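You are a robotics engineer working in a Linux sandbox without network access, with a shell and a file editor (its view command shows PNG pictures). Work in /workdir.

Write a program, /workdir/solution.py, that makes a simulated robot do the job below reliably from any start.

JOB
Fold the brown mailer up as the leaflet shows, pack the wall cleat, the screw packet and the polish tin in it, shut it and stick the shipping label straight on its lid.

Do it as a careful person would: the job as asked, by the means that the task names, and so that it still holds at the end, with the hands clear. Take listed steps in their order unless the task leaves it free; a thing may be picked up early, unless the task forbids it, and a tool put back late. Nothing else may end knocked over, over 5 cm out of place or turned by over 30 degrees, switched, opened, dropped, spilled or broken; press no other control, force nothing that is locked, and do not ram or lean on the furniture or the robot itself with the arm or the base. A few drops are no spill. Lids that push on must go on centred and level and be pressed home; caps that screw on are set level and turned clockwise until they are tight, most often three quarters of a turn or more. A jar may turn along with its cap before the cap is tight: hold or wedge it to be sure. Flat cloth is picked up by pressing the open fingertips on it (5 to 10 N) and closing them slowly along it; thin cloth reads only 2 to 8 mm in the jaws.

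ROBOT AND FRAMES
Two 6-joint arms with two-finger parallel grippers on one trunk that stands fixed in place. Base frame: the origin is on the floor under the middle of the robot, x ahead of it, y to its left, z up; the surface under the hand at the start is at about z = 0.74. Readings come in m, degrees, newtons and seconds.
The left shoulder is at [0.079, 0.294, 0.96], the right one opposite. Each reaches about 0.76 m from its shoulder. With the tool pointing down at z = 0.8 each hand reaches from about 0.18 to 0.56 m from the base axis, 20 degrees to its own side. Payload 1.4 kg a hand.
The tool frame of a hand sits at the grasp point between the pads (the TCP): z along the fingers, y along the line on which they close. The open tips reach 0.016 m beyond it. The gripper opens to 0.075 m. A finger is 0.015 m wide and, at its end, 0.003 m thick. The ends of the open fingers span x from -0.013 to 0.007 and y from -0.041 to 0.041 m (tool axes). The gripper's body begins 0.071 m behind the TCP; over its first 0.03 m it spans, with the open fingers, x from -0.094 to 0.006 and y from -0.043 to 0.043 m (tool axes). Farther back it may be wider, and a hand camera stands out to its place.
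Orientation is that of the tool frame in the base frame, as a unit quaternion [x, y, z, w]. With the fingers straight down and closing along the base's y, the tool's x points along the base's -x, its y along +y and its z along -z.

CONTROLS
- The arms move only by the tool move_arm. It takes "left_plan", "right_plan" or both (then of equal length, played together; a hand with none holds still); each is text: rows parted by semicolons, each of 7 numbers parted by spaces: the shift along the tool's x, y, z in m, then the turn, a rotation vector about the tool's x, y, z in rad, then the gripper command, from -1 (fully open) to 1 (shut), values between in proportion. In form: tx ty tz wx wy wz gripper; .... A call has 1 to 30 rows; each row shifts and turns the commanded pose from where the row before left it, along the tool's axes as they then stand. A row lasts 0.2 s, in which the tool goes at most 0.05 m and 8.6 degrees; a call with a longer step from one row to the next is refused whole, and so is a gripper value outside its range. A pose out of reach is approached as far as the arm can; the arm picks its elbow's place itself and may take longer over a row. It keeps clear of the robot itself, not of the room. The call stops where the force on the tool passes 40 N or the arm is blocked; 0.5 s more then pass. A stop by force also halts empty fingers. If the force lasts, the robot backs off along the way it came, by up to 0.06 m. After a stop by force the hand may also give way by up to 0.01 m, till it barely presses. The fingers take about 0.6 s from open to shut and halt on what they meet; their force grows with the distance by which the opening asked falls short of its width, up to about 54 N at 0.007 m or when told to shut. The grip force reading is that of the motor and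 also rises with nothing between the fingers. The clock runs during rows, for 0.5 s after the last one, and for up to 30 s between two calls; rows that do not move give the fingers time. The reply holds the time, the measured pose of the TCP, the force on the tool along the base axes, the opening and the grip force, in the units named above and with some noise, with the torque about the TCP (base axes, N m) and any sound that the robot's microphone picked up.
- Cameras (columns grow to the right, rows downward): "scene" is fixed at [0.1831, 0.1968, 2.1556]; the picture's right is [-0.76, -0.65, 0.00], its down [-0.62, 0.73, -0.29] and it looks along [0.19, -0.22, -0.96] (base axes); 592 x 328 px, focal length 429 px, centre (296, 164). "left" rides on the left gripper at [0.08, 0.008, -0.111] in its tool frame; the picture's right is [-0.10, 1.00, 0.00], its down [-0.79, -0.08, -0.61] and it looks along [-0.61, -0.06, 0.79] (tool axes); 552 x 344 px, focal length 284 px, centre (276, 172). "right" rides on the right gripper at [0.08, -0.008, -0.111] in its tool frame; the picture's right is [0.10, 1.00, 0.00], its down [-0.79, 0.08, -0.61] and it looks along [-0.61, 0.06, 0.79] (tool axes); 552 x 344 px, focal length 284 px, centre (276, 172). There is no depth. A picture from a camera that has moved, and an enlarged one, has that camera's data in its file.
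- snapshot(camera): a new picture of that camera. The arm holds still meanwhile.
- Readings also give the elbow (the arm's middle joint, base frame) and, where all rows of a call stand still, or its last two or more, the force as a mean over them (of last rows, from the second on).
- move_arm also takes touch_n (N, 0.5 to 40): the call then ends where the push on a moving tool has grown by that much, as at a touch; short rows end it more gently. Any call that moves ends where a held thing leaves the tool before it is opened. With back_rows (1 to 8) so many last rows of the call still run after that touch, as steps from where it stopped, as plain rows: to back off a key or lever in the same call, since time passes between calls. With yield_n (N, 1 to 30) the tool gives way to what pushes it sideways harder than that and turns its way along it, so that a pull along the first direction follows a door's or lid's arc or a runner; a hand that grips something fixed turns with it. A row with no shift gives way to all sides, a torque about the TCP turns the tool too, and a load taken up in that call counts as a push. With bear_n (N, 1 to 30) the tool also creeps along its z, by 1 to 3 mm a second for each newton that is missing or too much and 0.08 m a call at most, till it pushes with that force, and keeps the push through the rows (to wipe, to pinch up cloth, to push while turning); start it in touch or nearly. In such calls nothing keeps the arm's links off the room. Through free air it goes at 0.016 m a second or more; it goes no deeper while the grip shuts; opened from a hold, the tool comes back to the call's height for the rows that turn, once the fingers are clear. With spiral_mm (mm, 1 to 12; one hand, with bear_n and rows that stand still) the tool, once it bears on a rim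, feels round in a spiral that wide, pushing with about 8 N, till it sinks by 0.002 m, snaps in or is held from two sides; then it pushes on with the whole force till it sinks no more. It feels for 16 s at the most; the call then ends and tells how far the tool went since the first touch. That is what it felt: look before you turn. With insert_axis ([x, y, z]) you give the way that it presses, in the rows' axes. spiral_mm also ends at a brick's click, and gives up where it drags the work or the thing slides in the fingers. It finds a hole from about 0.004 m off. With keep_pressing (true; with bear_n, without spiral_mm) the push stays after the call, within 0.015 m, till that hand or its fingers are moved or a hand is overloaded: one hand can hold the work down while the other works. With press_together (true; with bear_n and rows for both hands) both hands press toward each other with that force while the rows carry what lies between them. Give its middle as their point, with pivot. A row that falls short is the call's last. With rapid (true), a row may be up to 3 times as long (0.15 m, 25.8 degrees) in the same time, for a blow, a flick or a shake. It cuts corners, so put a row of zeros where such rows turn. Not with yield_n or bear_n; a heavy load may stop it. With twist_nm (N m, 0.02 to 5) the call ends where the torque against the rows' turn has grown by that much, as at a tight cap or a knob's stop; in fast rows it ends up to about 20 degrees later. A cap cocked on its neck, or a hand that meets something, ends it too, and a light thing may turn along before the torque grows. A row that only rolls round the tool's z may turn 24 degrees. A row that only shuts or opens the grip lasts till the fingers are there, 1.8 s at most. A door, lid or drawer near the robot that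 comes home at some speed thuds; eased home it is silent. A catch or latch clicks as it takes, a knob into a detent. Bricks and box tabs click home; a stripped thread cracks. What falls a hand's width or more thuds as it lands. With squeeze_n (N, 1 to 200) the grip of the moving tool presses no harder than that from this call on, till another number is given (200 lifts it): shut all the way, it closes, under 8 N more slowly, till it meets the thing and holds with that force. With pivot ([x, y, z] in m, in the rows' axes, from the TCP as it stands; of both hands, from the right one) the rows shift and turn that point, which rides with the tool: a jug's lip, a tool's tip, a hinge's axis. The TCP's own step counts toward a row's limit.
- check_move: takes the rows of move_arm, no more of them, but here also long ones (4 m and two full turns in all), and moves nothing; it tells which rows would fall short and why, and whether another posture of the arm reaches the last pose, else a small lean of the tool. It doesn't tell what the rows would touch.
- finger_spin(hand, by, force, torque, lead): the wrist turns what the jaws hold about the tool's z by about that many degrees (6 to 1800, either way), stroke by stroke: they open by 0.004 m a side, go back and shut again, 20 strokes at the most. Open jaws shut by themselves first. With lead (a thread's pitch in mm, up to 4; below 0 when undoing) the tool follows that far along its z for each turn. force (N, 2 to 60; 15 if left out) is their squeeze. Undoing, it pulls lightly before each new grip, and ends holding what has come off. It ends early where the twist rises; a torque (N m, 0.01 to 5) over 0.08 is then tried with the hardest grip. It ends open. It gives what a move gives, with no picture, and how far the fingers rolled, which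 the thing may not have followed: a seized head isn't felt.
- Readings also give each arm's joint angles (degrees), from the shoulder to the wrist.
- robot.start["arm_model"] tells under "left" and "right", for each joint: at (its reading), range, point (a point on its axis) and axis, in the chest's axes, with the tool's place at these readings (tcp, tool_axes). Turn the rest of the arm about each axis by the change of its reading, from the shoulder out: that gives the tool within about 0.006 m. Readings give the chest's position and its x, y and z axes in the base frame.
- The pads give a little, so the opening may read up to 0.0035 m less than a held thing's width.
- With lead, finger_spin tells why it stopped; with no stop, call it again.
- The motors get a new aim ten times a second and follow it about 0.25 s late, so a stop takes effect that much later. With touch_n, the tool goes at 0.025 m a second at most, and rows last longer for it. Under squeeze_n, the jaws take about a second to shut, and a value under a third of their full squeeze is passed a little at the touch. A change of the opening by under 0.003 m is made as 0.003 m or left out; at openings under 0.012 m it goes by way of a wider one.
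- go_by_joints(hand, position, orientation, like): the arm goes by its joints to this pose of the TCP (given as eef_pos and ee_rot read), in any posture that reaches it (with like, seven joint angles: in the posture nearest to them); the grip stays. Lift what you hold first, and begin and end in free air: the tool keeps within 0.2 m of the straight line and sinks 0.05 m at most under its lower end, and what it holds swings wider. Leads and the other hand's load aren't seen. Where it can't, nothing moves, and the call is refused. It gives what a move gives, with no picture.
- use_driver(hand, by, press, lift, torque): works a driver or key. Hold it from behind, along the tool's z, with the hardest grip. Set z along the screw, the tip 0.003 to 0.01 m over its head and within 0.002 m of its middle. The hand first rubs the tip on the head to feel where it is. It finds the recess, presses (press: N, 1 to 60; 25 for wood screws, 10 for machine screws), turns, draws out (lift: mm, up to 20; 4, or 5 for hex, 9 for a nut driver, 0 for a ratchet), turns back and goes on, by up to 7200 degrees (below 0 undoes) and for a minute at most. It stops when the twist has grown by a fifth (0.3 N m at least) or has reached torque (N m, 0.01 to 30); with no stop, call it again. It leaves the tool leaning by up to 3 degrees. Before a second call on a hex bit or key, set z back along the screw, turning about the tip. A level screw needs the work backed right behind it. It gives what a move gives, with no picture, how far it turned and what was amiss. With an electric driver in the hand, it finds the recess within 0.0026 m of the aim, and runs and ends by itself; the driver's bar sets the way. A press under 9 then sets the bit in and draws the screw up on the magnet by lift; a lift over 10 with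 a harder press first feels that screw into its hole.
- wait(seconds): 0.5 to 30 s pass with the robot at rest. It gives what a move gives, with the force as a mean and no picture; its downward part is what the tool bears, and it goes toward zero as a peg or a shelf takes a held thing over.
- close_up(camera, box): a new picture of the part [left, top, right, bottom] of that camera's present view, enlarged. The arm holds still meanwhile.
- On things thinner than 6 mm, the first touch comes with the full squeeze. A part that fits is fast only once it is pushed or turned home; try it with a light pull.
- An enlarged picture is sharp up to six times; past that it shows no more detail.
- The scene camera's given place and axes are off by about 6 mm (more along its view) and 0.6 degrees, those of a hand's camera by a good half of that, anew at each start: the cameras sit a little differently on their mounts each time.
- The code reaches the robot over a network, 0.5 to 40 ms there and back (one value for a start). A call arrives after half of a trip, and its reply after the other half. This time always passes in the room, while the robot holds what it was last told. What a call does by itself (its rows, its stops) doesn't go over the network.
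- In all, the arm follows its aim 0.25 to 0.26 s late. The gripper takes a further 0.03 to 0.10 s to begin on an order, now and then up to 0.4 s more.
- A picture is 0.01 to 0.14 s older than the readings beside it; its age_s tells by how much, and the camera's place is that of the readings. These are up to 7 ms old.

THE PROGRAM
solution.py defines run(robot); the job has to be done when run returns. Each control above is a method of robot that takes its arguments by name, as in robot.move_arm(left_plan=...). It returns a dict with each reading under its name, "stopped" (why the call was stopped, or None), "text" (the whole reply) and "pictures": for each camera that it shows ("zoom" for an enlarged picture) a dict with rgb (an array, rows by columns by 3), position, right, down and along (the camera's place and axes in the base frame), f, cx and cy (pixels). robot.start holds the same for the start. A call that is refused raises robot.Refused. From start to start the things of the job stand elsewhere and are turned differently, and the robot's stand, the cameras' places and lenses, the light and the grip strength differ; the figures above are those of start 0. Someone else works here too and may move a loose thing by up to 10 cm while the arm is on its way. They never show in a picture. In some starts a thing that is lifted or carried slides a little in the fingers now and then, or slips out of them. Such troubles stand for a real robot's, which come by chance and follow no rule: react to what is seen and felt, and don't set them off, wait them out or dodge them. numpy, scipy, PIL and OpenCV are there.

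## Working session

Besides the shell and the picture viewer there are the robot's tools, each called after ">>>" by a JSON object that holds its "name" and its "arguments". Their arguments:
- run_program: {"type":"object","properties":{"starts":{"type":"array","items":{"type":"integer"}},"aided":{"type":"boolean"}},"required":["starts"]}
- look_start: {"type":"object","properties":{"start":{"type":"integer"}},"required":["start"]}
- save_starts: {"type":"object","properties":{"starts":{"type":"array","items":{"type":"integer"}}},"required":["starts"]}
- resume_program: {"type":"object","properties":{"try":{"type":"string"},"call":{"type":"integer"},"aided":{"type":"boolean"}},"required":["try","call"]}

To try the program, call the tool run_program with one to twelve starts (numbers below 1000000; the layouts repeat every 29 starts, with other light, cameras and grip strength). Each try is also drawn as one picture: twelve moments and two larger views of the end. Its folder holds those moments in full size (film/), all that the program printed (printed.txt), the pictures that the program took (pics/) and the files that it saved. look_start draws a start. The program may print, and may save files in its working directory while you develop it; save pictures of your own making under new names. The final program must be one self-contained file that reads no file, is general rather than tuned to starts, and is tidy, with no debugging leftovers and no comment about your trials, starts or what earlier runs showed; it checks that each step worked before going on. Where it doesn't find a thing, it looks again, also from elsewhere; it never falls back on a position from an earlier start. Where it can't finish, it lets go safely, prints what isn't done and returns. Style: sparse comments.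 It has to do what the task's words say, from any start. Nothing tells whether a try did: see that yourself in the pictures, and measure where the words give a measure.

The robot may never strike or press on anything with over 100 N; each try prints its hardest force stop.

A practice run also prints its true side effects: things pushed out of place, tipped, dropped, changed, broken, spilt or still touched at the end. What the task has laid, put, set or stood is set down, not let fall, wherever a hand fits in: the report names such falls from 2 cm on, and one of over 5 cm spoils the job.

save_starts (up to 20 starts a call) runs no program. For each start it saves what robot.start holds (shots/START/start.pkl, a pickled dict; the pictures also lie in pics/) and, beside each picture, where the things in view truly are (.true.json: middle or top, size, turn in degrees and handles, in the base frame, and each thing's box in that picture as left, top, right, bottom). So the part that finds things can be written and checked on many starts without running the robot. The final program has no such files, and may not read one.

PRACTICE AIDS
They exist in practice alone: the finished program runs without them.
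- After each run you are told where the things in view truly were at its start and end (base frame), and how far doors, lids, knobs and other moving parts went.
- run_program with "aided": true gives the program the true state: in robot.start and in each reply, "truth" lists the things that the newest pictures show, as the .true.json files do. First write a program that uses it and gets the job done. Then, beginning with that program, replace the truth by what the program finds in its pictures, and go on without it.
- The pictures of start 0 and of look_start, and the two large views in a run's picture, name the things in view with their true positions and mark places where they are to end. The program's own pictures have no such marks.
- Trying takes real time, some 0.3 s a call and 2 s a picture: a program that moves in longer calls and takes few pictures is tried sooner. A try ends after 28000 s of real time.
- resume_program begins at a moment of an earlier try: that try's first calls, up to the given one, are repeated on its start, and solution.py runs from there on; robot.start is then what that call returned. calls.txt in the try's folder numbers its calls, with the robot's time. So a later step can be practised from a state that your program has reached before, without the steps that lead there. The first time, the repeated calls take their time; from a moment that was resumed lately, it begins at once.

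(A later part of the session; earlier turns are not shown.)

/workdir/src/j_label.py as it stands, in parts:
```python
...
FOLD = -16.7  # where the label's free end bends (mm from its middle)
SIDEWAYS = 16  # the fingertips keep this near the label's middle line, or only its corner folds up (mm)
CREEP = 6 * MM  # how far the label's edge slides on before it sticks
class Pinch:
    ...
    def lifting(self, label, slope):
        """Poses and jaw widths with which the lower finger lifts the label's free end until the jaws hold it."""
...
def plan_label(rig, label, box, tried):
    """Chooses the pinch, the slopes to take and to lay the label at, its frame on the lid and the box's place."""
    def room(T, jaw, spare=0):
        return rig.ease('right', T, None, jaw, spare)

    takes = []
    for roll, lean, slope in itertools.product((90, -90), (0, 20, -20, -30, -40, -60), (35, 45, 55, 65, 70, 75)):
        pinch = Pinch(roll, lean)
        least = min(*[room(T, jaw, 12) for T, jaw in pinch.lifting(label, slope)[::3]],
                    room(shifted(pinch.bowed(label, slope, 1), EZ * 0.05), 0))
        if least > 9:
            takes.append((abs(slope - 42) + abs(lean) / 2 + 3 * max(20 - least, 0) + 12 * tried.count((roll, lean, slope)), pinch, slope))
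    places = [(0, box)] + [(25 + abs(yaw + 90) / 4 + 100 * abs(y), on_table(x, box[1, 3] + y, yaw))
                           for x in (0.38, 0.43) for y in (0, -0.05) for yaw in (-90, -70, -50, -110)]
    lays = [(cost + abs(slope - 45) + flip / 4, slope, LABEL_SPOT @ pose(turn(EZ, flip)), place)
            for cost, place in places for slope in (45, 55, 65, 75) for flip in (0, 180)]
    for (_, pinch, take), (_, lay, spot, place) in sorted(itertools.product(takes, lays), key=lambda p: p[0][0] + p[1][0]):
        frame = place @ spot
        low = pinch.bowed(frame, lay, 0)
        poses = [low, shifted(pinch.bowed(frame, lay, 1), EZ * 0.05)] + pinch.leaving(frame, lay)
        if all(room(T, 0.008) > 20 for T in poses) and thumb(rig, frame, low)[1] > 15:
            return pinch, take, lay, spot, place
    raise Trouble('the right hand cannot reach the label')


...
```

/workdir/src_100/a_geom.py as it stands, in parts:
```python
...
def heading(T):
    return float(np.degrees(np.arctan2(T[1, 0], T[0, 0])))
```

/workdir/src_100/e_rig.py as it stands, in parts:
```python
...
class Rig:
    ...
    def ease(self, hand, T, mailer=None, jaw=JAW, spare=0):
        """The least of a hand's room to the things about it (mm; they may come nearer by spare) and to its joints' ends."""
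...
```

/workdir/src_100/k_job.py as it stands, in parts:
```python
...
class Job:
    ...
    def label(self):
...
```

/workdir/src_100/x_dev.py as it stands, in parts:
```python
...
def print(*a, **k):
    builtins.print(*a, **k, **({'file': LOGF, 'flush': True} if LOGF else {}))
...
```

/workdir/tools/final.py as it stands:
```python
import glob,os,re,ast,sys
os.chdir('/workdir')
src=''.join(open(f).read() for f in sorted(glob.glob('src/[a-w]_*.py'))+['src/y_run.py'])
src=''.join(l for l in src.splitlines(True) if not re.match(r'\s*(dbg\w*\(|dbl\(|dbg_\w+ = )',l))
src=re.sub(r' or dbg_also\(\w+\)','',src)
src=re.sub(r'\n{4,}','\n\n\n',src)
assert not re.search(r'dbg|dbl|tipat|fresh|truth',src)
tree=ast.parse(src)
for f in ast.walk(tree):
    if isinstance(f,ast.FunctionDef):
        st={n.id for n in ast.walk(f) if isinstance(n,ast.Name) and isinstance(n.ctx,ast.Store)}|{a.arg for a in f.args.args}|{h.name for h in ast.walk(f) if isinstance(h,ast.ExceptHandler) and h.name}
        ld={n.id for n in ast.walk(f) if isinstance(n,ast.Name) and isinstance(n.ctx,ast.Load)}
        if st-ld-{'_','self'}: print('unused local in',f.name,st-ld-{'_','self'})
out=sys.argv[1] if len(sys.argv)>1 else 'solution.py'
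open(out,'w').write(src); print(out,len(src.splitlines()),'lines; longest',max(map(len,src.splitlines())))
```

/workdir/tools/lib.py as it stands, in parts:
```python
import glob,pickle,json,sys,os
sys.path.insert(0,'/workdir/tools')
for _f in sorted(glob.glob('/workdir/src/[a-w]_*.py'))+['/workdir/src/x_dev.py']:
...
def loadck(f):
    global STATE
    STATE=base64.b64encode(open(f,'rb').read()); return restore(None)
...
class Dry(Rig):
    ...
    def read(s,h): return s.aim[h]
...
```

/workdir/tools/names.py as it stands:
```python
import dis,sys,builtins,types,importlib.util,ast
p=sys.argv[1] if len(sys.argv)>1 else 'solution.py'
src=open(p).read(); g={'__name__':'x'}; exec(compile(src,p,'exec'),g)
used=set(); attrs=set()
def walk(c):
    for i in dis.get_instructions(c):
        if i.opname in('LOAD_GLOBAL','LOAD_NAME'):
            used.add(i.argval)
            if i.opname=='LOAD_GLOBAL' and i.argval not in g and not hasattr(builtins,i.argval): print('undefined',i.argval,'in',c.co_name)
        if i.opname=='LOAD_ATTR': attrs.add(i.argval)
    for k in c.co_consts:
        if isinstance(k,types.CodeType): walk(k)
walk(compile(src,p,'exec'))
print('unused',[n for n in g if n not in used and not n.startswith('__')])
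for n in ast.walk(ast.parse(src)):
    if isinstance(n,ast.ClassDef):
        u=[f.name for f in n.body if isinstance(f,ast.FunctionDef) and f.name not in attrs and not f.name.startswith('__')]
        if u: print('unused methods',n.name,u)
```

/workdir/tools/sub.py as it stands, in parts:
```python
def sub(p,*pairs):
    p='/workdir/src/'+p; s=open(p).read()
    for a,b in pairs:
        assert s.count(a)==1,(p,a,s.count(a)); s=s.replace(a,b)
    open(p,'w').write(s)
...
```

>>> {"name": "run_program", "arguments": {"starts": [2015,14,43,72,101,420,1], "aided": true}}

```text
start 2015: the program ran to its end; ended at 95 s after 86 calls; force stops 0; side effects: kit label is still touched; picture: runs/103_start2015/film.png
truly, at the start (base frame, m): brown mailer middle [0.339, 0.052, 0.741], turned -116.0 degrees; wall cleat middle [0.228, 0.311, 0.748], turned -141.0 degrees; brown mailer inside top [0.343, 0.05, 0.743], turned -116.0 degrees; screw packet middle [0.509, 0.37, 0.748], turned -59.0 degrees; polish tin middle [0.509, 0.192, 0.748], turned -177.0 degrees; shipping label middle [0.248, -0.387, 0.815], turned -108.0 degrees; brown mailer left front ear middle [0.308, 0.211, 0.741], turned to -0.0 degrees (shut 90.0, open 0.0); brown mailer right back ear middle [0.371, -0.108, 0.741], turned to 0.0 degrees (shut 90.0, open 0.0); brown mailer right outer wall middle [0.278, -0.072, 0.741], turned to 0.0 degrees (shut 90.0, open 0.0); brown mailer right wall top middle [0.262, -0.106, 0.741], turned to 0.0 degrees (shut 90.0, open 0.0); brown mailer right inner wall middle [0.245, -0.14, 0.741], turned to 0.0 degrees (shut 90.0, open 0.0); brown mailer left wall top middle [0.417, 0.209, 0.741], turned to 0.0 degrees (shut 90.0, open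 0.0); brown mailer left outer wall middle [0.4, 0.175, 0.741], turned to 0.0 degrees (shut 90.0, open 0.0); brown mailer left inner wall middle [0.433, 0.243, 0.741], turned to 0.0 degrees (shut 90.0, open 0.0); brown mailer back wall middle [0.429, 0.007, 0.741], turned to -0.0 degrees (shut 90.0, open 0.0); brown mailer right front ear middle [0.193, -0.021, 0.741], turned to -0.0 degrees (shut 90.0, open 0.0)
truly, at the end (base frame, m): brown mailer middle [0.339, 0.052, 0.741], turned -116.0 degrees; wall cleat middle [0.228, 0.311, 0.748], turned -141.0 degrees; brown mailer inside top [0.343, 0.05, 0.743], turned -116.0 degrees; screw packet middle [0.509, 0.37, 0.748], turned -59.0 degrees; polish tin middle [0.509, 0.192, 0.748], turned -177.0 degrees; shipping label middle [0.447, -0.017, 0.867], turned -71.0 degrees; brown mailer back wall middle [0.429, 0.007, 0.741], turned to -0.0 degrees (shut 90.0, open 0.0); brown mailer lid middle [0.517, -0.036, 0.741], turned to -0.0 degrees (shut 90.0, open 0.0); brown mailer right back ear middle [0.371, -0.108, 0.741], turned to 0.0 degrees (shut 90.0, open 0.0); brown mailer left back ear middle [0.485, 0.124, 0.741], turned to 0.0 degrees (shut 90.0, open 0.0); brown mailer right lid wing middle [0.466, -0.142, 0.741], turned to 0.0 degrees (shut 90.0, open 0.0); brown mailer right outer wall middle [0.278, -0.072, 0.741], turned to 0.0 degrees (shut 90.0, open 0.0); brown mailer left lid wing middle [0.57, 0.07, 0.741], turned to 0.0 degrees (shut 90.0, open 0.0); brown mailer left outer wall middle [0.4, 0.175, 0.741], turned to 0.0 degrees (shut 90.0, open 0.0); brown mailer front wall middle [0.25, 0.096, 0.741], turned to 0.0 degrees (shut 90.0, open 0.0); brown mailer tuck flap middle [0.602, -0.078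, 0.741], turned to -0.0 degrees (shut 90.0, open 0.0)
truly, parts that move: brown mailer left front ear turns from 90 (shut) to 0 (open) degrees: -0 at the start, -0 to -0 on the way, -0 at the end; brown mailer right back ear turns from 90 (shut) to 0 (open) degrees: 0 at the start, 0 to 0 on the way, 0 at the end; brown mailer right outer wall turns from 90 (shut) to 0 (open) degrees: 0 at the start, 0 to 0 on the way, 0 at the end; brown mailer right wall top turns from 90 (shut) to 0 (open) degrees: 0 at the start, 0 to 0 on the way, 0 at the end; brown mailer right inner wall turns from 90 (shut) to 0 (open) degrees: 0 at the start, 0 to 0 on the way, 0 at the end; brown mailer left wall top turns from 90 (shut) to 0 (open) degrees: 0 at the start, 0 to 0 on the way, 0 at the end; brown mailer left outer wall turns from 90 (shut) to 0 (open) degrees: 0 at the start, 0 to 0 on the way, 0 at the end; brown mailer left inner wall turns from 90 (shut) to 0 (open) degrees: 0 at the start, 0 to 0 on the way, 0 at the end

start 14: the program crashed; ended at 65 s after 52 calls; force stops 0; side effects: none; picture: runs/103_start14/film.png
truly, at the start (base frame, m): brown mailer middle [0.339, 0.052, 0.741], turned -116.0 degrees; wall cleat middle [0.228, 0.311, 0.748], turned -141.0 degrees; brown mailer inside top [0.343, 0.05, 0.743], turned -116.0 degrees; screw packet middle [0.509, 0.37, 0.748], turned -59.0 degrees; polish tin middle [0.509, 0.192, 0.748], turned -177.0 degrees; shipping label middle [0.248, -0.387, 0.815], turned -108.0 degrees; brown mailer right outer wall middle [0.278, -0.072, 0.741], turned to 0.0 degrees (shut 90.0, open 0.0); brown mailer right wall top middle [0.262, -0.106, 0.741], turned to 0.0 degrees (shut 90.0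, open 0.0); brown mailer right front ear middle [0.193, -0.021, 0.741], turned to -0.0 degrees (shut 90.0, open 0.0); brown mailer right inner wall middle [0.245, -0.14, 0.741], turned to 0.0 degrees (shut 90.0, open 0.0); brown mailer left front ear middle [0.308, 0.211, 0.741], turned to -0.0 degrees (shut 90.0, open 0.0); brown mailer right back ear middle [0.371, -0.108, 0.741], turned to 0.0 degrees (shut 90.0, open 0.0); brown mailer front wall middle [0.25, 0.096, 0.741], turned to 0.0 degrees (shut 90.0, open 0.0); brown mailer left outer wall middle [0.4, 0.175, 0.741], turned to 0.0 degrees (shut 90.0, open 0.0); brown mailer left wall top middle [0.417, 0.209, 0.741], turned to 0.0 degrees (shut 90.0, open 0.0); brown mailer left inner wall middle [0.433, 0.243, 0.741], turned to 0.0 degrees (shut 90.0, open 0.0)
truly, at the end (base frame, m): brown mailer middle [0.339, 0.052, 0.741], turned -116.0 degrees; wall cleat middle [0.228, 0.311, 0.748], turned -141.0 degrees; brown mailer inside top [0.343, 0.05, 0.743], turned -116.0 degrees; screw packet middle [0.509, 0.37, 0.748], turned -59.0 degrees; polish tin middle [0.509, 0.192, 0.748], turned -177.0 degrees; shipping label middle [0.248, -0.387, 0.815], turned -108.0 degrees; label feeder middle [0.28, -0.397, 0.777], turned -108.0 degrees; brown mailer right inner wall middle [0.245, -0.14, 0.741], turned to 0.0 degrees (shut 90.0, open 0.0); brown mailer left front ear middle [0.308, 0.211, 0.741], turned to -0.0 degrees (shut 90.0, open 0.0); brown mailer right wall top middle [0.262, -0.106, 0.741], turned to 0.0 degrees (shut 90.0, open 0.0); brown mailer left inner wall middle [0.433, 0.243, 0.741], turned to 0.0 degrees (shut 90.0, open 0.0); brown mailer left wall top middle [0.417, 0.209, 0.741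], turned to 0.0 degrees (shut 90.0, open 0.0); brown mailer right outer wall middle [0.278, -0.072, 0.741], turned to 0.0 degrees (shut 90.0, open 0.0); brown mailer right back ear middle [0.371, -0.108, 0.741], turned to 0.0 degrees (shut 90.0, open 0.0); brown mailer left outer wall middle [0.4, 0.175, 0.741], turned to 0.0 degrees (shut 90.0, open 0.0); brown mailer front wall middle [0.25, 0.096, 0.741], turned to 0.0 degrees (shut 90.0, open 0.0)
truly, parts that move: brown mailer right outer wall turns from 90 (shut) to 0 (open) degrees: 0 at the start, 0 to 0 on the way, 0 at the end; brown mailer right wall top turns from 90 (shut) to 0 (open) degrees: 0 at the start, 0 to 0 on the way, 0 at the end; brown mailer right front ear turns from 90 (shut) to 0 (open) degrees: -0 at the start, -0 to -0 on the way, -0 at the end; brown mailer right inner wall turns from 90 (shut) to 0 (open) degrees: 0 at the start, 0 to 0 on the way, 0 at the end; brown mailer left front ear turns from 90 (shut) to 0 (open) degrees: -0 at the start, -0 to -0 on the way, -0 at the end; brown mailer right back ear turns from 90 (shut) to 0 (open) degrees: 0 at the start, 0 to 0 on the way, 0 at the end; brown mailer front wall turns from 90 (shut) to 0 (open) degrees: 0 at the start, 0 to 0 on the way, 0 at the end; brown mailer left outer wall turns from 90 (shut) to 0 (open) degrees: 0 at the start, 0 to 0 on the way, 0 at the end
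Traceback (most recent call last):
  File "solution.py", line 2729, in run
    probe(rig, label, pinch, v[2], True)
    ~~~~~^^^^^^^^^^^^^^^^^^^^^^^^^^^^^^^
  File "solution.py", line 2689, in probe
    extra = settle(rig, 'right', shifted(first, EZ * 0.015), jaw, 3 * MM)
  File "solution.py", line 936, in settle
    rig.go(hand, (shifted(T, extra), jaw), step=0.015, rest=1)
    ~~~~~~^^^^^^^^^^^^^^^^^^^^^^^^^^^^^^^^^^^^^^^^^^^^^^^^^^^^
  File "solution.py", line 877, in go
    self.move({hand: list(path)}, **options)
    ~~~~~~~~~^^^^^^^^^^^^^^^^^^^^^^^^^^^^^^^
  File "solution.py", line 827, in move
    self.play(tracks, **options)
    ~~~~~~~~~^^^^^^^^^^^^^^^^^^^
  File "solution.py", line 2680, in _logged
    try: _play(self,tracks,**o)
         ~~~~~^^^^^^^^^^^^^^^^^
  File "solution.py", line 861, in play
    raise Trouble(stopped or 'a pose was out of reach')
<run_path>.Trouble: a pose was out of reach

start 43: the program crashed; ended at 63 s after 52 calls; force stops 0; side effects: none; picture: runs/103_start43/film.png
truly, at the start (base frame, m): brown mailer middle [0.339, 0.052, 0.741], turned -116.0 degrees; wall cleat middle [0.228, 0.311, 0.748], turned -141.0 degrees; brown mailer inside top [0.343, 0.05, 0.743], turned -116.0 degrees; screw packet middle [0.509, 0.37, 0.748], turned -59.0 degrees; polish tin middle [0.509, 0.192, 0.748], turned -177.0 degrees; shipping label middle [0.248, -0.387, 0.815], turned -108.0 degrees; brown mailer left front ear middle [0.308, 0.211, 0.741], turned to -0.0 degrees (shut 90.0, open 0.0); brown mailer right outer wall middle [0.278, -0.072, 0.741], turned to 0.0 degrees (shut 90.0, open 0.0); brown mailer right wall top middle [0.262, -0.106, 0.741], turned to 0.0 degrees (shut 90.0, open 0.0);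 brown mailer right front ear middle [0.193, -0.021, 0.741], turned to -0.0 degrees (shut 90.0, open 0.0); brown mailer left outer wall middle [0.4, 0.175, 0.741], turned to 0.0 degrees (shut 90.0, open 0.0); brown mailer left wall top middle [0.417, 0.209, 0.741], turned to 0.0 degrees (shut 90.0, open 0.0); brown mailer left inner wall middle [0.433, 0.243, 0.741], turned to 0.0 degrees (shut 90.0, open 0.0); brown mailer right inner wall middle [0.245, -0.14, 0.741], turned to 0.0 degrees (shut 90.0, open 0.0); brown mailer right back ear middle [0.371, -0.108, 0.741], turned to 0.0 degrees (shut 90.0, open 0.0); brown mailer front wall middle [0.25, 0.096, 0.741], turned to 0.0 degrees (shut 90.0, open 0.0)
truly, at the end (base frame, m): brown mailer middle [0.339, 0.052, 0.741], turned -116.0 degrees; wall cleat middle [0.228, 0.311, 0.748], turned -141.0 degrees; brown mailer inside top [0.343, 0.05, 0.743], turned -116.0 degrees; screw packet middle [0.509, 0.37, 0.748], turned -59.0 degrees; polish tin middle [0.509, 0.192, 0.748], turned -177.0 degrees; shipping label middle [0.248, -0.387, 0.815], turned -108.0 degrees; label feeder middle [0.28, -0.397, 0.777], turned -108.0 degrees; brown mailer right inner wall middle [0.245, -0.14, 0.741], turned to 0.0 degrees (shut 90.0, open 0.0); brown mailer left front ear middle [0.308, 0.211, 0.741], turned to -0.0 degrees (shut 90.0, open 0.0); brown mailer right wall top middle [0.262, -0.106, 0.741], turned to 0.0 degrees (shut 90.0, open 0.0); brown mailer left inner wall middle [0.433, 0.243, 0.741], turned to 0.0 degrees (shut 90.0, open 0.0); brown mailer left wall top middle [0.417, 0.209, 0.741], turned to 0.0 degrees (shut 90.0, open 0.0); brown mailer right outer wall middle [0.278, -0.072, 0.741], turned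 to 0.0 degrees (shut 90.0, open 0.0); brown mailer right back ear middle [0.371, -0.108, 0.741], turned to 0.0 degrees (shut 90.0, open 0.0); brown mailer left outer wall middle [0.4, 0.175, 0.741], turned to 0.0 degrees (shut 90.0, open 0.0); brown mailer front wall middle [0.25, 0.096, 0.741], turned to 0.0 degrees (shut 90.0, open 0.0)
truly, parts that move: brown mailer left front ear turns from 90 (shut) to 0 (open) degrees: -0 at the start, -0 to -0 on the way, -0 at the end; brown mailer right outer wall turns from 90 (shut) to 0 (open) degrees: 0 at the start, 0 to 0 on the way, 0 at the end; brown mailer right wall top turns from 90 (shut) to 0 (open) degrees: 0 at the start, 0 to 0 on the way, 0 at the end; brown mailer right front ear turns from 90 (shut) to 0 (open) degrees: -0 at the start, -0 to -0 on the way, -0 at the end; brown mailer left outer wall turns from 90 (shut) to 0 (open) degrees: 0 at the start, 0 to 0 on the way, 0 at the end; brown mailer left wall top turns from 90 (shut) to 0 (open) degrees: 0 at the start, 0 to 0 on the way, 0 at the end; brown mailer left inner wall turns from 90 (shut) to 0 (open) degrees: 0 at the start, 0 to 0 on the way, 0 at the end; brown mailer right inner wall turns from 90 (shut) to 0 (open) degrees: 0 at the start, 0 to 0 on the way, 0 at the end
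Traceback (most recent call last):
  File "solution.py", line 2729, in run
    probe(rig, label, pinch, v[2], True)
    ~~~~~^^^^^^^^^^^^^^^^^^^^^^^^^^^^^^^
  File "solution.py", line 2689, in probe
    extra = settle(rig, 'right', shifted(first, EZ * 0.015), jaw, 3 * MM)
  File "solution.py", line 936, in settle
    rig.go(hand, (shifted(T, extra), jaw), step=0.015, rest=1)
    ~~~~~~^^^^^^^^^^^^^^^^^^^^^^^^^^^^^^^^^^^^^^^^^^^^^^^^^^^^
  File "solution.py", line 877, in go
    self.move({hand: list(path)}, **options)
    ~~~~~~~~~^^^^^^^^^^^^^^^^^^^^^^^^^^^^^^^
  File "solution.py", line 827, in move
    self.play(tracks, **options)
    ~~~~~~~~~^^^^^^^^^^^^^^^^^^^
  File "solution.py", line 2680, in _logged
    try: _play(self,tracks,**o)
         ~~~~~^^^^^^^^^^^^^^^^^
  File "solution.py", line 861, in play
    raise Trouble(stopped or 'a pose was out of reach')
<run_path>.Trouble: a pose was out of reach

start 72: the program crashed; ended at 70 s after 57 calls; force stops 0; side effects: none; picture: runs/103_start72/film.png
truly, at the start (base frame, m): brown mailer middle [0.339, 0.052, 0.741], turned -116.0 degrees; wall cleat middle [0.228, 0.311, 0.748], turned -141.0 degrees; brown mailer inside top [0.343, 0.05, 0.743], turned -116.0 degrees; screw packet middle [0.509, 0.37, 0.748], turned -59.0 degrees; polish tin middle [0.509, 0.192, 0.748], turned -177.0 degrees; shipping label middle [0.248, -0.387, 0.815], turned -108.0 degrees; brown mailer right outer wall middle [0.278, -0.072, 0.741], turned to 0.0 degrees (shut 90.0, open 0.0); brown mailer right wall top middle [0.262, -0.106, 0.741], turned to 0.0 degrees (shut 90.0, open 0.0); brown mailer right inner wall middle [0.245, -0.14, 0.741], turned to 0.0 degrees (shut 90.0, open 0.0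); brown mailer right front ear middle [0.193, -0.021, 0.741], turned to -0.0 degrees (shut 90.0, open 0.0); brown mailer right back ear middle [0.371, -0.108, 0.741], turned to 0.0 degrees (shut 90.0, open 0.0); brown mailer front wall middle [0.25, 0.096, 0.741], turned to 0.0 degrees (shut 90.0, open 0.0); brown mailer back wall middle [0.429, 0.007, 0.741], turned to -0.0 degrees (shut 90.0, open 0.0); brown mailer right lid wing middle [0.466, -0.142, 0.741], turned to 0.0 degrees (shut 90.0, open 0.0); brown mailer lid middle [0.517, -0.036, 0.741], turned to -0.0 degrees (shut 90.0, open 0.0); fence lock lever middle [0.54, 0.56, 0.935], turned to -0.0 degrees (shut 0.0, open 75.0)
truly, at the end (base frame, m): brown mailer middle [0.339, 0.052, 0.741], turned -116.0 degrees; wall cleat middle [0.228, 0.311, 0.748], turned -141.0 degrees; brown mailer inside top [0.343, 0.05, 0.743], turned -116.0 degrees; screw packet middle [0.509, 0.37, 0.748], turned -59.0 degrees; polish tin middle [0.509, 0.192, 0.748], turned -177.0 degrees; shipping label middle [0.248, -0.387, 0.815], turned -108.0 degrees; label feeder middle [0.28, -0.397, 0.777], turned -108.0 degrees; brown mailer right inner wall middle [0.245, -0.14, 0.741], turned to 0.0 degrees (shut 90.0, open 0.0); brown mailer left front ear middle [0.308, 0.211, 0.741], turned to -0.0 degrees (shut 90.0, open 0.0); brown mailer right wall top middle [0.262, -0.106, 0.741], turned to 0.0 degrees (shut 90.0, open 0.0); brown mailer left inner wall middle [0.433, 0.243, 0.741], turned to 0.0 degrees (shut 90.0, open 0.0); brown mailer left wall top middle [0.417, 0.209, 0.741], turned to 0.0 degrees (shut 90.0, open 0.0); brown mailer left outer wall middle [0.4, 0.175, 0.741], turned to 0.0 degrees (shut 90.0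, open 0.0); brown mailer right back ear middle [0.371, -0.108, 0.741], turned to 0.0 degrees (shut 90.0, open 0.0); brown mailer right outer wall middle [0.278, -0.072, 0.741], turned to 0.0 degrees (shut 90.0, open 0.0); brown mailer front wall middle [0.25, 0.096, 0.741], turned to 0.0 degrees (shut 90.0, open 0.0)
truly, parts that move: brown mailer right outer wall turns from 90 (shut) to 0 (open) degrees: 0 at the start, 0 to 0 on the way, 0 at the end; brown mailer right wall top turns from 90 (shut) to 0 (open) degrees: 0 at the start, 0 to 0 on the way, 0 at the end; brown mailer right inner wall turns from 90 (shut) to 0 (open) degrees: 0 at the start, 0 to 0 on the way, 0 at the end; brown mailer right front ear turns from 90 (shut) to 0 (open) degrees: -0 at the start, -0 to -0 on the way, -0 at the end; brown mailer right back ear turns from 90 (shut) to 0 (open) degrees: 0 at the start, 0 to 0 on the way, 0 at the end; brown mailer front wall turns from 90 (shut) to 0 (open) degrees: 0 at the start, 0 to 0 on the way, 0 at the end; brown mailer back wall turns from 90 (shut) to 0 (open) degrees: -0 at the start, -0 to -0 on the way, -0 at the end; brown mailer right lid wing turns from 90 (shut) to 0 (open) degrees: 0 at the start, 0 to 0 on the way, 0 at the end
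Traceback (most recent call last):
  File "solution.py", line 2729, in run
    probe(rig, label, pinch, v[2], True)
    ~~~~~^^^^^^^^^^^^^^^^^^^^^^^^^^^^^^^
  File "solution.py", line 2689, in probe
    extra = settle(rig, 'right', shifted(first, EZ * 0.015), jaw, 3 * MM)
  File "solution.py", line 936, in settle
    rig.go(hand, (shifted(T, extra), jaw), step=0.015, rest=1)
    ~~~~~~^^^^^^^^^^^^^^^^^^^^^^^^^^^^^^^^^^^^^^^^^^^^^^^^^^^^
  File "solution.py", line 877, in go
    self.move({hand: list(path)}, **options)
    ~~~~~~~~~^^^^^^^^^^^^^^^^^^^^^^^^^^^^^^^
  File "solution.py", line 827, in move
    self.play(tracks, **options)
    ~~~~~~~~~^^^^^^^^^^^^^^^^^^^
  File "solution.py", line 2680, in _logged
    try: _play(self,tracks,**o)
         ~~~~~^^^^^^^^^^^^^^^^^
  File "solution.py", line 861, in play
    raise Trouble(stopped or 'a pose was out of reach')
<run_path>.Trouble: a pose was out of reach

start 101: the program ran to its end; ended at 91 s after 83 calls; force stops 0; side effects: kit label is still touched; picture: runs/103_start101/film.png
truly, at the start (base frame, m): brown mailer middle [0.339, 0.052, 0.741], turned -116.0 degrees; wall cleat middle [0.228, 0.311, 0.748], turned -141.0 degrees; brown mailer inside top [0.343, 0.05, 0.743], turned -116.0 degrees; screw packet middle [0.509, 0.37, 0.748], turned -59.0 degrees; polish tin middle [0.509, 0.192, 0.748], turned -177.0 degrees; shipping label middle [0.248, -0.387, 0.815], turned -108.0 degrees; brown mailer right outer wall middle [0.278, -0.072, 0.741], turned to 0.0 degrees (shut 90.0, open 0.0); brown mailer right wall top middle [0.262, -0.106, 0.741], turned to 0.0 degrees (shut 90.0, open 0.0); brown mailer right front ear middle [0.193, -0.021, 0.741], turned to -0.0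 degrees (shut 90.0, open 0.0); brown mailer right inner wall middle [0.245, -0.14, 0.741], turned to 0.0 degrees (shut 90.0, open 0.0); brown mailer right back ear middle [0.371, -0.108, 0.741], turned to 0.0 degrees (shut 90.0, open 0.0); brown mailer front wall middle [0.25, 0.096, 0.741], turned to 0.0 degrees (shut 90.0, open 0.0); brown mailer left front ear middle [0.308, 0.211, 0.741], turned to -0.0 degrees (shut 90.0, open 0.0); brown mailer back wall middle [0.429, 0.007, 0.741], turned to -0.0 degrees (shut 90.0, open 0.0); brown mailer left wall top middle [0.417, 0.209, 0.741], turned to 0.0 degrees (shut 90.0, open 0.0); brown mailer left outer wall middle [0.4, 0.175, 0.741], turned to 0.0 degrees (shut 90.0, open 0.0)
truly, at the end (base frame, m): brown mailer middle [0.339, 0.052, 0.741], turned -116.0 degrees; wall cleat middle [0.228, 0.311, 0.748], turned -141.0 degrees; brown mailer inside top [0.343, 0.05, 0.743], turned -116.0 degrees; screw packet middle [0.509, 0.37, 0.748], turned -59.0 degrees; polish tin middle [0.509, 0.192, 0.748], turned -177.0 degrees; shipping label middle [0.444, -0.013, 0.871], turned -70.0 degrees; brown mailer back wall middle [0.429, 0.007, 0.741], turned to -0.0 degrees (shut 90.0, open 0.0); brown mailer lid middle [0.517, -0.036, 0.741], turned to -0.0 degrees (shut 90.0, open 0.0); brown mailer right back ear middle [0.371, -0.108, 0.741], turned to 0.0 degrees (shut 90.0, open 0.0); brown mailer left back ear middle [0.485, 0.124, 0.741], turned to 0.0 degrees (shut 90.0, open 0.0); brown mailer right lid wing middle [0.466, -0.142, 0.741], turned to 0.0 degrees (shut 90.0, open 0.0); brown mailer right outer wall middle [0.278, -0.072, 0.741], turned to 0.0 degrees (shut 90.0, open 0.0); brown mailer left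 lid wing middle [0.57, 0.07, 0.741], turned to 0.0 degrees (shut 90.0, open 0.0); brown mailer left outer wall middle [0.4, 0.175, 0.741], turned to 0.0 degrees (shut 90.0, open 0.0); brown mailer right wall top middle [0.262, -0.106, 0.741], turned to 0.0 degrees (shut 90.0, open 0.0); brown mailer front wall middle [0.25, 0.096, 0.741], turned to 0.0 degrees (shut 90.0, open 0.0)
truly, parts that move: brown mailer right outer wall turns from 90 (shut) to 0 (open) degrees: 0 at the start, 0 to 0 on the way, 0 at the end; brown mailer right wall top turns from 90 (shut) to 0 (open) degrees: 0 at the start, 0 to 0 on the way, 0 at the end; brown mailer right front ear turns from 90 (shut) to 0 (open) degrees: -0 at the start, -0 to -0 on the way, -0 at the end; brown mailer right inner wall turns from 90 (shut) to 0 (open) degrees: 0 at the start, 0 to 0 on the way, 0 at the end; brown mailer right back ear turns from 90 (shut) to 0 (open) degrees: 0 at the start, 0 to 0 on the way, 0 at the end; brown mailer front wall turns from 90 (shut) to 0 (open) degrees: 0 at the start, 0 to 0 on the way, 0 at the end; brown mailer left front ear turns from 90 (shut) to 0 (open) degrees: -0 at the start, -0 to -0 on the way, -0 at the end; brown mailer back wall turns from 90 (shut) to 0 (open) degrees: -0 at the start, -0 to -0 on the way, -0 at the end

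start 420: the program ran to its end; ended at 89 s after 81 calls; force stops 0; side effects: kit label is still touched; picture: runs/103_start420/film.png
truly, at the start (base frame, m): brown mailer middle [0.339, 0.052, 0.741], turned -116.0 degrees; wall cleat middle [0.228, 0.311, 0.748], turned -141.0 degrees; brown mailer inside top [0.343, 0.05, 0.743], turned -116.0 degrees; screw packet middle [0.509, 0.37, 0.748], turned -59.0 degrees; polish tin middle [0.509, 0.192, 0.748], turned -177.0 degrees; shipping label middle [0.248, -0.387, 0.815], turned -108.0 degrees; brown mailer right outer wall middle [0.278, -0.072, 0.741], turned to 0.0 degrees (shut 90.0, open 0.0); brown mailer left front ear middle [0.308, 0.211, 0.741], turned to -0.0 degrees (shut 90.0, open 0.0); brown mailer right wall top middle [0.262, -0.106, 0.741], turned to 0.0 degrees (shut 90.0, open 0.0); brown mailer left outer wall middle [0.4, 0.175, 0.741], turned to 0.0 degrees (shut 90.0, open 0.0); brown mailer right front ear middle [0.193, -0.021, 0.741], turned to -0.0 degrees (shut 90.0, open 0.0); brown mailer left wall top middle [0.417, 0.209, 0.741], turned to 0.0 degrees (shut 90.0, open 0.0); brown mailer right inner wall middle [0.245, -0.14, 0.741], turned to 0.0 degrees (shut 90.0, open 0.0); brown mailer left inner wall middle [0.433, 0.243, 0.741], turned to 0.0 degrees (shut 90.0, open 0.0); brown mailer right back ear middle [0.371, -0.108, 0.741], turned to 0.0 degrees (shut 90.0, open 0.0); brown mailer front wall middle [0.25, 0.096, 0.741], turned to 0.0 degrees (shut 90.0, open 0.0)
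truly, at the end (base frame, m): brown mailer middle [0.339, 0.052, 0.741], turned -116.0 degrees; wall cleat middle [0.228, 0.311, 0.748], turned -141.0 degrees; brown mailer inside top [0.343, 0.05, 0.743], turned -116.0 degrees; screw packet middle [0.509, 0.37, 0.748], turned -59.0 degrees; polish tin middle [0.509, 0.192, 0.748], turned -177.0 degrees; shipping label middle [0.454, -0.012, 0.862], turned -72.0 degrees; brown mailer back wall middle [0.429, 0.007, 0.741], turned to -0.0 degrees (shut 90.0, open 0.0); brown mailer lid middle [0.517, -0.036, 0.741], turned to -0.0 degrees (shut 90.0, open 0.0); brown mailer right back ear middle [0.371, -0.108, 0.741], turned to 0.0 degrees (shut 90.0, open 0.0); brown mailer left back ear middle [0.485, 0.124, 0.741], turned to 0.0 degrees (shut 90.0, open 0.0); brown mailer right lid wing middle [0.466, -0.142, 0.741], turned to 0.0 degrees (shut 90.0, open 0.0); brown mailer right outer wall middle [0.278, -0.072, 0.741], turned to 0.0 degrees (shut 90.0, open 0.0); brown mailer left lid wing middle [0.57, 0.07, 0.741], turned to 0.0 degrees (shut 90.0, open 0.0); brown mailer left outer wall middle [0.4, 0.175, 0.741], turned to 0.0 degrees (shut 90.0, open 0.0); brown mailer right wall top middle [0.262, -0.106, 0.741], turned to 0.0 degrees (shut 90.0, open 0.0); brown mailer front wall middle [0.25, 0.096, 0.741], turned to 0.0 degrees (shut 90.0, open 0.0)
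truly, parts that move: brown mailer right outer wall turns from 90 (shut) to 0 (open) degrees: 0 at the start, 0 to 0 on the way, 0 at the end; brown mailer left front ear turns from 90 (shut) to 0 (open) degrees: -0 at the start, -0 to -0 on the way, -0 at the end; brown mailer right wall top turns from 90 (shut) to 0 (open) degrees: 0 at the start, 0 to 0 on the way, 0 at the end; brown mailer left outer wall turns from 90 (shut) to 0 (open) degrees: 0 at the start, 0 to 0 on the way, 0 at the end; brown mailer right front ear turns from 90 (shut) to 0 (open) degrees: -0 at the start, -0 to -0 on the way, -0 at the end; brown mailer left wall top turns from 90 (shut) to 0 (open) degrees: 0 at the start, 0 to 0 on the way, 0 at the end; brown mailer right inner wall turns from 90 (shut) to 0 (open) degrees: 0 at the start, 0 to 0 on the way, 0 at the end; brown mailer left inner wall turns from 90 (shut) to 0 (open) degrees: 0 at the start, 0 to 0 on the way, 0 at the end

start 1: the program ran to its end; ended at 90 s after 81 calls; force stops 0; side effects: kit label is still touched; picture: runs/103_start1/film.png
truly, at the start (base frame, m): brown mailer middle [0.402, 0.041, 0.741], turned -125.0 degrees; wall cleat middle [0.414, 0.364, 0.748], turned 1.0 degrees; brown mailer inside top [0.405, 0.038, 0.743], turned -125.0 degrees; screw packet middle [0.501, 0.396, 0.748], turned -149.0 degrees; polish tin middle [0.586, 0.308, 0.748], turned 84.0 degrees; shipping label middle [0.479, -0.401, 0.815], turned -53.0 degrees; brown mailer right front ear middle [0.246, -0.009, 0.741], turned to -0.0 degrees (shut 90.0, open 0.0); brown mailer right outer wall middle [0.322, -0.072, 0.741], turned to 0.0 degrees (shut 90.0, open 0.0); brown mailer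 right wall top middle [0.301, -0.104, 0.741], turned to 0.0 degrees (shut 90.0, open 0.0); brown mailer right inner wall middle [0.279, -0.134, 0.741], turned to 0.0 degrees (shut 90.0, open 0.0); brown mailer left front ear middle [0.395, 0.203, 0.741], turned to -0.0 degrees (shut 90.0, open 0.0); brown mailer front wall middle [0.32, 0.098, 0.741], turned to 0.0 degrees (shut 90.0, open 0.0); brown mailer right back ear middle [0.408, -0.122, 0.741], turned to 0.0 degrees (shut 90.0, open 0.0); brown mailer left wall top middle [0.502, 0.185, 0.741], turned to 0.0 degrees (shut 90.0, open 0.0); brown mailer left inner wall middle [0.524, 0.215, 0.741], turned to 0.0 degrees (shut 90.0, open 0.0); brown mailer left outer wall middle [0.481, 0.154, 0.741], turned to 0.0 degrees (shut 90.0, open 0.0)
truly, at the end (base frame, m): brown mailer middle [0.402, 0.041, 0.741], turned -125.0 degrees; wall cleat middle [0.414, 0.364, 0.748], turned 1.0 degrees; brown mailer inside top [0.405, 0.038, 0.743], turned -125.0 degrees; screw packet middle [0.501, 0.396, 0.748], turned -149.0 degrees; polish tin middle [0.586, 0.308, 0.748], turned 84.0 degrees; shipping label middle [0.453, 0.002, 0.865], turned -49.0 degrees; brown mailer back wall middle [0.484, -0.017, 0.741], turned to -0.0 degrees (shut 90.0, open 0.0); brown mailer right outer wall middle [0.322, -0.072, 0.741], turned to 0.0 degrees (shut 90.0, open 0.0); brown mailer right back ear middle [0.408, -0.122, 0.741], turned to 0.0 degrees (shut 90.0, open 0.0); brown mailer front wall middle [0.32, 0.098, 0.741], turned to 0.0 degrees (shut 90.0, open 0.0); brown mailer right wall top middle [0.301, -0.104, 0.741], turned to 0.0 degrees (shut 90.0, open 0.0); brown mailer lid middle [0.564, -0.073, 0.741], turned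 to -0.0 degrees (shut 90.0, open 0.0); brown mailer left outer wall middle [0.481, 0.154, 0.741], turned to 0.0 degrees (shut 90.0, open 0.0); brown mailer left back ear middle [0.557, 0.09, 0.741], turned to 0.0 degrees (shut 90.0, open 0.0); brown mailer right lid wing middle [0.497, -0.17, 0.741], turned to 0.0 degrees (shut 90.0, open 0.0); brown mailer right inner wall middle [0.279, -0.134, 0.741], turned to 0.0 degrees (shut 90.0, open 0.0)
truly, parts that move: brown mailer right front ear turns from 90 (shut) to 0 (open) degrees: -0 at the start, -0 to -0 on the way, -0 at the end; brown mailer right outer wall turns from 90 (shut) to 0 (open) degrees: 0 at the start, 0 to 0 on the way, 0 at the end; brown mailer right wall top turns from 90 (shut) to 0 (open) degrees: 0 at the start, 0 to 0 on the way, 0 at the end; brown mailer right inner wall turns from 90 (shut) to 0 (open) degrees: 0 at the start, 0 to 0 on the way, 0 at the end; brown mailer left front ear turns from 90 (shut) to 0 (open) degrees: -0 at the start, -0 to -0 on the way, -0 at the end; brown mailer front wall turns from 90 (shut) to 0 (open) degrees: 0 at the start, 0 to 0 on the way, 0 at the end; brown mailer right back ear turns from 90 (shut) to 0 (open) degrees: 0 at the start, 0 to 0 on the way, 0 at the end; brown mailer left wall top turns from 90 (shut) to 0 (open) degrees: 0 at the start, 0 to 0 on the way, 0 at the end
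```

```bash
cd /workdir && for s in 2015 14 43 72 101 420 1; do echo == $s; grep -A100 "VARIANT" runs/103_start$s/log.txt | grep -E "VARIANT|s13|b1|up|in hand|held|rror|STOP" | sed 's/\[0.092, 0.1, 0.0\]//' | cut -c1-200; tail -n 2 runs/103_start$s/printed.txt | cut -c1-200; done
```

```text
== 2015
[54] VARIANT 90 -40 75 12
[69] s13 want [-12.  -20.8  17.8] err [-0.7  0.9 -1.8] [0.8 0.3 0.3] 0.30 [ 260. -391.  835.]  -108.0 13
[77] b1 want [-12.   31.   82.8] err [-2.7  0.7 -2.4] [-3.7 -0.6  0.2] 0.30 [ 285. -395.  871.]  -109.0 77
[79] up want [-12.3  32.8 131.7] err [-2.2 -0.1 -4.2] [ 0.6  0.3 -1.8] 0.30 [ 286. -396.  918.]  -109.0 77
[85] in hand 0.82 [  2.2 -17.5  -0.1] [-0.4 -0.  -2.3]
[86] held [ 1.8 10.2 57.5] -71.0 -70.0 53 32.0
== 14
[49] VARIANT 90 -50 70 16
    raise Trouble(stopped or 'a pose was out of reach')
<run_path>.Trouble: a pose was out of reach
== 43
[49] VARIANT 90 -50 70 16
    raise Trouble(stopped or 'a pose was out of reach')
<run_path>.Trouble: a pose was out of reach
== 72
[54] VARIANT 90 -50 70 6
    raise Trouble(stopped or 'a pose was out of reach')
<run_path>.Trouble: a pose was out of reach
== 101
[49] VARIANT 90 -40 75 12
[66] s13 want [-12.  -20.8  17.8] err [-2.   5.1  0.8] [ 0.7 -1.1  1.3] 0.40 [ 260. -390.  837.]  -108.0 21
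[74] b1 want [-12.   31.   82.8] err [-2.7  0.4 -0.8] [-3.7 -0.6 -0.2] 0.40 [ 281. -394.  874.]  -108.0 77
[76] up want [-13.1  29.3 133.9] err [-2.1  3.2 -3. ] [-0.5  0.5 -2.4] 0.40 [ 282. -394.  923.]  -108.0 77
[82] in hand 0.80 [ -4.2 -21.6  -0. ] [-0.1 -0.2 -1.6]
[83] held [-3.   8.7 61.5] -70.0 -70.0 52 32.0
== 420
[49] VARIANT 90 -40 75 12
[64] s13 want [-12.  -20.8  17.8] err [-0.3  0.2  0.5] [ 2.   1.6 -0. ] 0.20 [ 262. -393.  832.]  -108.0 3
[72] b1 want [-12.   31.   82.8] err [-2.3  0.8 -1.1] [-3.1 -1.   0.4] 0.20 [ 286. -396.  864.]  -109.0 90
[74] up want [-11.2  32.8 134.4] err [-4.2 -0.1 -3.7] [ 1.4  0.6 -2.1] 0.20 [ 288. -398.  913.]  -109.0 77
[80] in hand 0.86 [ 0.1 -4.  -0. ] [-0.3  0.1 -3.1]
[81] held [-0.5 18.4 52.5] -72.0 -70.0 53 19.0
== 1
[49] VARIANT -90 -50 45 16
[65] s13 want [-16.  -28.4  14.1] err [ 3.7 -2.6  1.7] [-2.   0.2  4.5] 0.40 [ 483. -398.  827.]  -53.0 0
[73] b1 want [-16.   -3.9  65.7] err [1.8 0.6 2.6] [-0.8 -1.2 -3.5] 0.40 [ 493. -389.  853.]  -53.0 49
[75] up want [-13.9  -4.1 117.2] err [1.5 2.6 4.7] [-0.2 -1.  -3.6] 0.40 [ 495. -390.  906.]  -53.0 51
[80] in hand 0.89 [-7.3  0.6  0. ] [-0.3 -0.3  0.4]
[81] held [-6.7 18.9 55.5] -49.0 -50.0 53 14.4
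```

```bash
cd /workdir && cat > /tmp/t3.py <<'E'
import sys; sys.path.insert(0,'/workdir/tools')
from lib import *
import inspect
from multiprocessing import Pool
cks={}
for f in sorted(glob.glob('/workdir/runs/09[0-9]_start*/ck_8.pkl')): cks[int(f.split('start')[1].split('/')[0])%29]=f
src=open('/workdir/src/j_label.py').read()
def one(L):
    global SIDEWAYS
    rig,st=loadck(cks[L]); out=[]
    for side,leans in ((28,'(0, 20, -20, -30, -40, -60)'),(12,'(0, 20, -20, -30, -40)'),(12,'(0, 20, -20, -30, -40, -50)')):
        exec(src.replace('(0, 20, -20, -30, -40, -60)',leans),globals()); SIDEWAYS=side
        try:
            p,take,lay,spot,place=plan_label(rig,rig.bench.label,st['mailer'].place,[])
            least=min(rig.ease('right',T,None,j,12) for T,j in p.lifting(rig.bench.label,take)[::3])
            out.append('%3d %3d %2d r%2.0f lay %d %3.0f @%4.0f'%(p.roll,p.lean,take,least,lay,heading(spot),heading(place)))
        except Trouble as e: out.append('NONE')
    return 'L%-2d %s %4.0f | '%(L,np.round(rig.bench.label[:2,3]*1000),heading(rig.bench.label))+' | '.join(out)
with Pool(4) as p: print('\n'.join(p.map(one,sorted(cks))))
E
nproc; time python3 /tmp/t3.py
```

```text
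2
L0  [ 533. -404.]  -81 |  90   0 45 r26 lay 45   0 @ -85 |  90   0 45 r26 lay 45   0 @ -85 |  90   0 45 r26 lay 45   0 @ -85
L1  [ 475. -405.]  -53 | -90 -40 55 r24 lay 45   0 @ -50 | -90 -40 65 r21 lay 45   0 @ -50 | -90 -50 45 r18 lay 45   0 @ -50
L3  [ 434. -476.] -103 |  90   0 45 r26 lay 45   0 @ -87 |  90   0 45 r26 lay 45   0 @ -87 |  90   0 45 r26 lay 45   0 @ -87
L4  [ 398. -333.] -116 |  90   0 45 r26 lay 45   0 @ -84 |  90   0 45 r26 lay 45   0 @ -84 |  90   0 45 r26 lay 45   0 @ -84
L5  [ 335. -349.] -122 |  90 -20 45 r25 lay 55   0 @ -84 |  90 -20 45 r25 lay 55   0 @ -84 |  90 -20 45 r25 lay 55   0 @ -84
L6  [ 558. -465.] -116 |  90   0 45 r26 lay 45   0 @ -87 |  90   0 45 r26 lay 45   0 @ -87 |  90   0 45 r26 lay 45   0 @ -87
L7  [ 445. -388.] -107 |  90 -20 45 r25 lay 55   0 @ -86 |  90 -20 45 r25 lay 55   0 @ -86 |  90 -20 45 r25 lay 55   0 @ -86
L8  [ 535. -396.]  -75 |  90 -20 45 r25 lay 55   0 @ -84 |  90 -20 45 r25 lay 55   0 @ -84 |  90 -20 45 r25 lay 55   0 @ -84
L9  [ 330. -398.]  -72 |  90 -20 70 r28 lay 45   0 @ -87 |  90 -20 70 r28 lay 45   0 @ -87 |  90 -20 70 r28 lay 45   0 @ -87
L10 [ 413. -392.]  -94 |  90   0 45 r24 lay 45   0 @ -87 |  90   0 45 r24 lay 45   0 @ -87 |  90   0 45 r24 lay 45   0 @ -87
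L11 [ 427. -393.]  -63 | -90 -20 45 r25 lay 45   0 @ -50 | -90 -20 45 r25 lay 45   0 @ -50 | -90 -20 45 r25 lay 45   0 @ -50
L12 [ 350. -388.]  -80 |  90 -20 65 r27 lay 45   0 @ -85 |  90 -20 65 r27 lay 45   0 @ -85 |  90 -20 65 r27 lay 45   0 @ -85
L13 [ 498. -428.]  -74 |  90 -20 45 r25 lay 45   0 @ -86 |  90 -20 45 r25 lay 45   0 @ -86 |  90 -20 45 r25 lay 45   0 @ -86
L14 [ 245. -390.] -108 |  90 -40 75 r16 lay 45   0 @ -70 |  90 -40 75 r11 lay 45   0 @ -70 |  90 -50 75 r16 lay 45   0 @ -50
L15 [ 395. -414.]  -88 |  90   0 45 r19 lay 45   0 @ -90 |  90   0 45 r19 lay 45   0 @ -90 |  90   0 45 r19 lay 45   0 @ -90
L16 [ 488. -328.]  -81 |  90   0 45 r26 lay 45   0 @ -85 |  90   0 45 r26 lay 45   0 @ -85 |  90   0 45 r26 lay 45   0 @ -85
L17 [ 452. -592.] -101 |  90   0 35 r21 lay 45   0 @ -87 |  90   0 35 r21 lay 45   0 @ -87 |  90   0 35 r21 lay 45   0 @ -87
L18 [ 399. -396.]  -70 |  90 -20 55 r21 lay 55   0 @ -85 |  90 -20 55 r18 lay 55   0 @ -85 |  90 -20 55 r18 lay 55   0 @ -85
L19 [ 391. -361.]  -76 |  90 -20 55 r25 lay 45   0 @ -86 |  90 -20 55 r25 lay 45   0 @ -86 |  90 -20 55 r25 lay 45   0 @ -86
L20 [ 306. -447.]  -61 | -90 -20 75 r21 lay 45   0 @ -50 | -90 -20 75 r20 lay 45   0 @ -50 | -90 -20 75 r20 lay 45   0 @ -50
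L21 [ 382. -486.]  -90 |  90 -20 55 r26 lay 45   0 @ -86 |  90 -20 55 r26 lay 45   0 @ -86 |  90 -20 55 r26 lay 45   0 @ -86
L22 [ 340. -445.]  -67 | -90 -20 65 r27 lay 45   0 @ -50 | -90 -30 55 r20 lay 45   0 @ -50 | -90 -30 55 r20 lay 45   0 @ -50
L24 [ 386. -391.] -110 |  90   0 45 r19 lay 45   0 @ -85 |  90   0 45 r19 lay 45   0 @ -85 |  90   0 45 r19 lay 45   0 @ -85
L25 [ 279. -389.] -101 |  90   0 75 r22 lay 45   0 @ -87 |  90   0 75 r22 lay 45   0 @ -87 |  90   0 75 r22 lay 45   0 @ -87
L26 [ 329. -382.]  -88 |  90   0 65 r28 lay 45   0 @ -85 |  90   0 65 r28 lay 45   0 @ -85 |  90   0 65 r28 lay 45   0 @ -85
L27 [ 341. -330.] -105 |  90 -20 45 r25 lay 55   0 @ -87 |  90 -20 45 r25 lay 55   0 @ -87 |  90 -20 45 r25 lay 55   0 @ -87
L28 [ 482. -353.]  -58 | -90 -20 45 r25 lay 45   0 @ -50 | -90 -20 45 r25 lay 45   0 @ -50 | -90 -20 45 r25 lay 45   0 @ -50
real	0m27.932s
user	0m49.319s
sys	0m3.523s
```

```bash
cd /workdir && python3 - <<'E'
exec(open('/workdir/tools/sub.py').read())
sub('j_label.py',("SIDEWAYS = 16","SIDEWAYS = 12"),("(0, 20, -20, -30, -40, -60)","(0, 20, -20, -30, -40)"),("if least > 9:","if least > 6:"))
E
for d in runs/10[01]_start*; do echo "$d $(wc -l < $d/calls.txt) $(cat $d/printed.txt | cut -c1-150 | tr '\n' '|')"; done; cat src/y_run.py
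```

```text
runs/100_start2001 524 The mailer is folded, packed, shut and labelled.|
runs/100_start2002 488 The mailer is folded, packed, shut and labelled.|
runs/100_start2003 554 Looking again, as stopped in row 7 (left hand): the force on the tool passed its limit at 40 N (the readings are from after the stop); the commanded p|The mailer is folded, packed, shut and labelled.|
runs/100_start2004 526 The mailer is folded, packed, shut and labelled.|
runs/100_start2005 571 The mailer is folded, packed, shut and labelled.|
runs/100_start2006 569 The mailer is folded, packed, shut and labelled.|
runs/100_start2007 566 Looking again, as the screw packet is no longer where it was|Looking again, as the screw packet is no longer where it was|Looking again, as stopped in row 5 (left hand): the held thing left the tool; the commanded pose is now the measured one|Looking again, as the screw packet is no longer where it was|The mailer is folded, packed, shut and labelled.|
runs/100_start2008 487 The mailer is folded, packed, shut and labelled.|
runs/100_start2009 579 The mailer is folded, packed, shut and labelled.|
runs/100_start2010 495 The mailer is folded, packed, shut and labelled.|
runs/100_start2011 547 The mailer is folded, packed, shut and labelled.|
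runs/100_start2012 543 The mailer is folded, packed, shut and labelled.|
runs/101_start2013 495 The mailer is folded, packed, shut and labelled.|
runs/101_start2014 536 The mailer is folded, packed, shut and labelled.|
runs/101_start2015 728 Looking again, as stopped in row 1 (left hand): the held thing left the tool; the commanded pose is now the measured one|Looking again, as a pose was out of reach|Letting go, as the label does not lie straight on the lid|Not done: sticking on the label|
runs/101_start2016 615 The mailer is folded, packed, shut and labelled.|
runs/101_start2017 468 The mailer is folded, packed, shut and labelled.|
runs/101_start2018 770 Looking again, as the polish tin is no longer where it was|Looking again, as the label is no longer where it was|Letting go, as the label does not lie straight on the lid|Not done: sticking on the label|
runs/101_start2019 490 The mailer is folded, packed, shut and labelled.|
runs/101_start2020 493 The mailer is folded, packed, shut and labelled.|
runs/101_start2021 573 The mailer is folded, packed, shut and labelled.|
runs/101_start2022 526 The mailer is folded, packed, shut and labelled.|
runs/101_start2023 560 The mailer is folded, packed, shut and labelled.|
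runs/101_start2024 540 The mailer is folded, packed, shut and labelled.|


def run(robot):
    job = Job(robot)
    for count, (step, _, tries) in enumerate(STEPS):
        for _ in range(tries):
            try:
                step(job)
                break
            except Exception as trouble:  # whatever went wrong, the hands have to let go
                print(f'Letting go, as {trouble}')
                free_hands(job.rig, job.mailer)
                job.rig.anchor()
        else:
            print('Not done: ' + ', '.join(what for _, what, _ in STEPS[count:]))
            return
    print('The mailer is folded, packed, shut and labelled.')
```

```bash
cd /workdir && python3 tools/final.py && python3 tools/names.py && diff final_100.py solution.py; cp solution.py final_104.py; rm -rf src_104; cp -r src src_104
```

```text
solution.py 2525 lines; longest 149
unused ['run']
2093a2094
> SIDEWAYS = 12  # the fingertips keep this near the label's middle line, or only its corner folds up (mm)
2106c2107
<         place = vec(np.clip(0.8 * self.lean, -28, 28), y + off * sind(slope), z + off * cosd(slope))
---
>         place = vec(np.clip(0.8 * self.lean, -SIDEWAYS, SIDEWAYS), y + off * sind(slope), z + off * cosd(slope))
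2152c2153
<     for roll, lean, slope in itertools.product((90, -90), (0, 20, -20, -30, -40, -60), (35, 45, 55, 65, 70, 75)):
---
>     for roll, lean, slope in itertools.product((90, -90), (0, 20, -20, -30, -40), (35, 45, 55, 65, 70, 75)):
2156c2157
<         if least > 9:
---
>         if least > 6:
```

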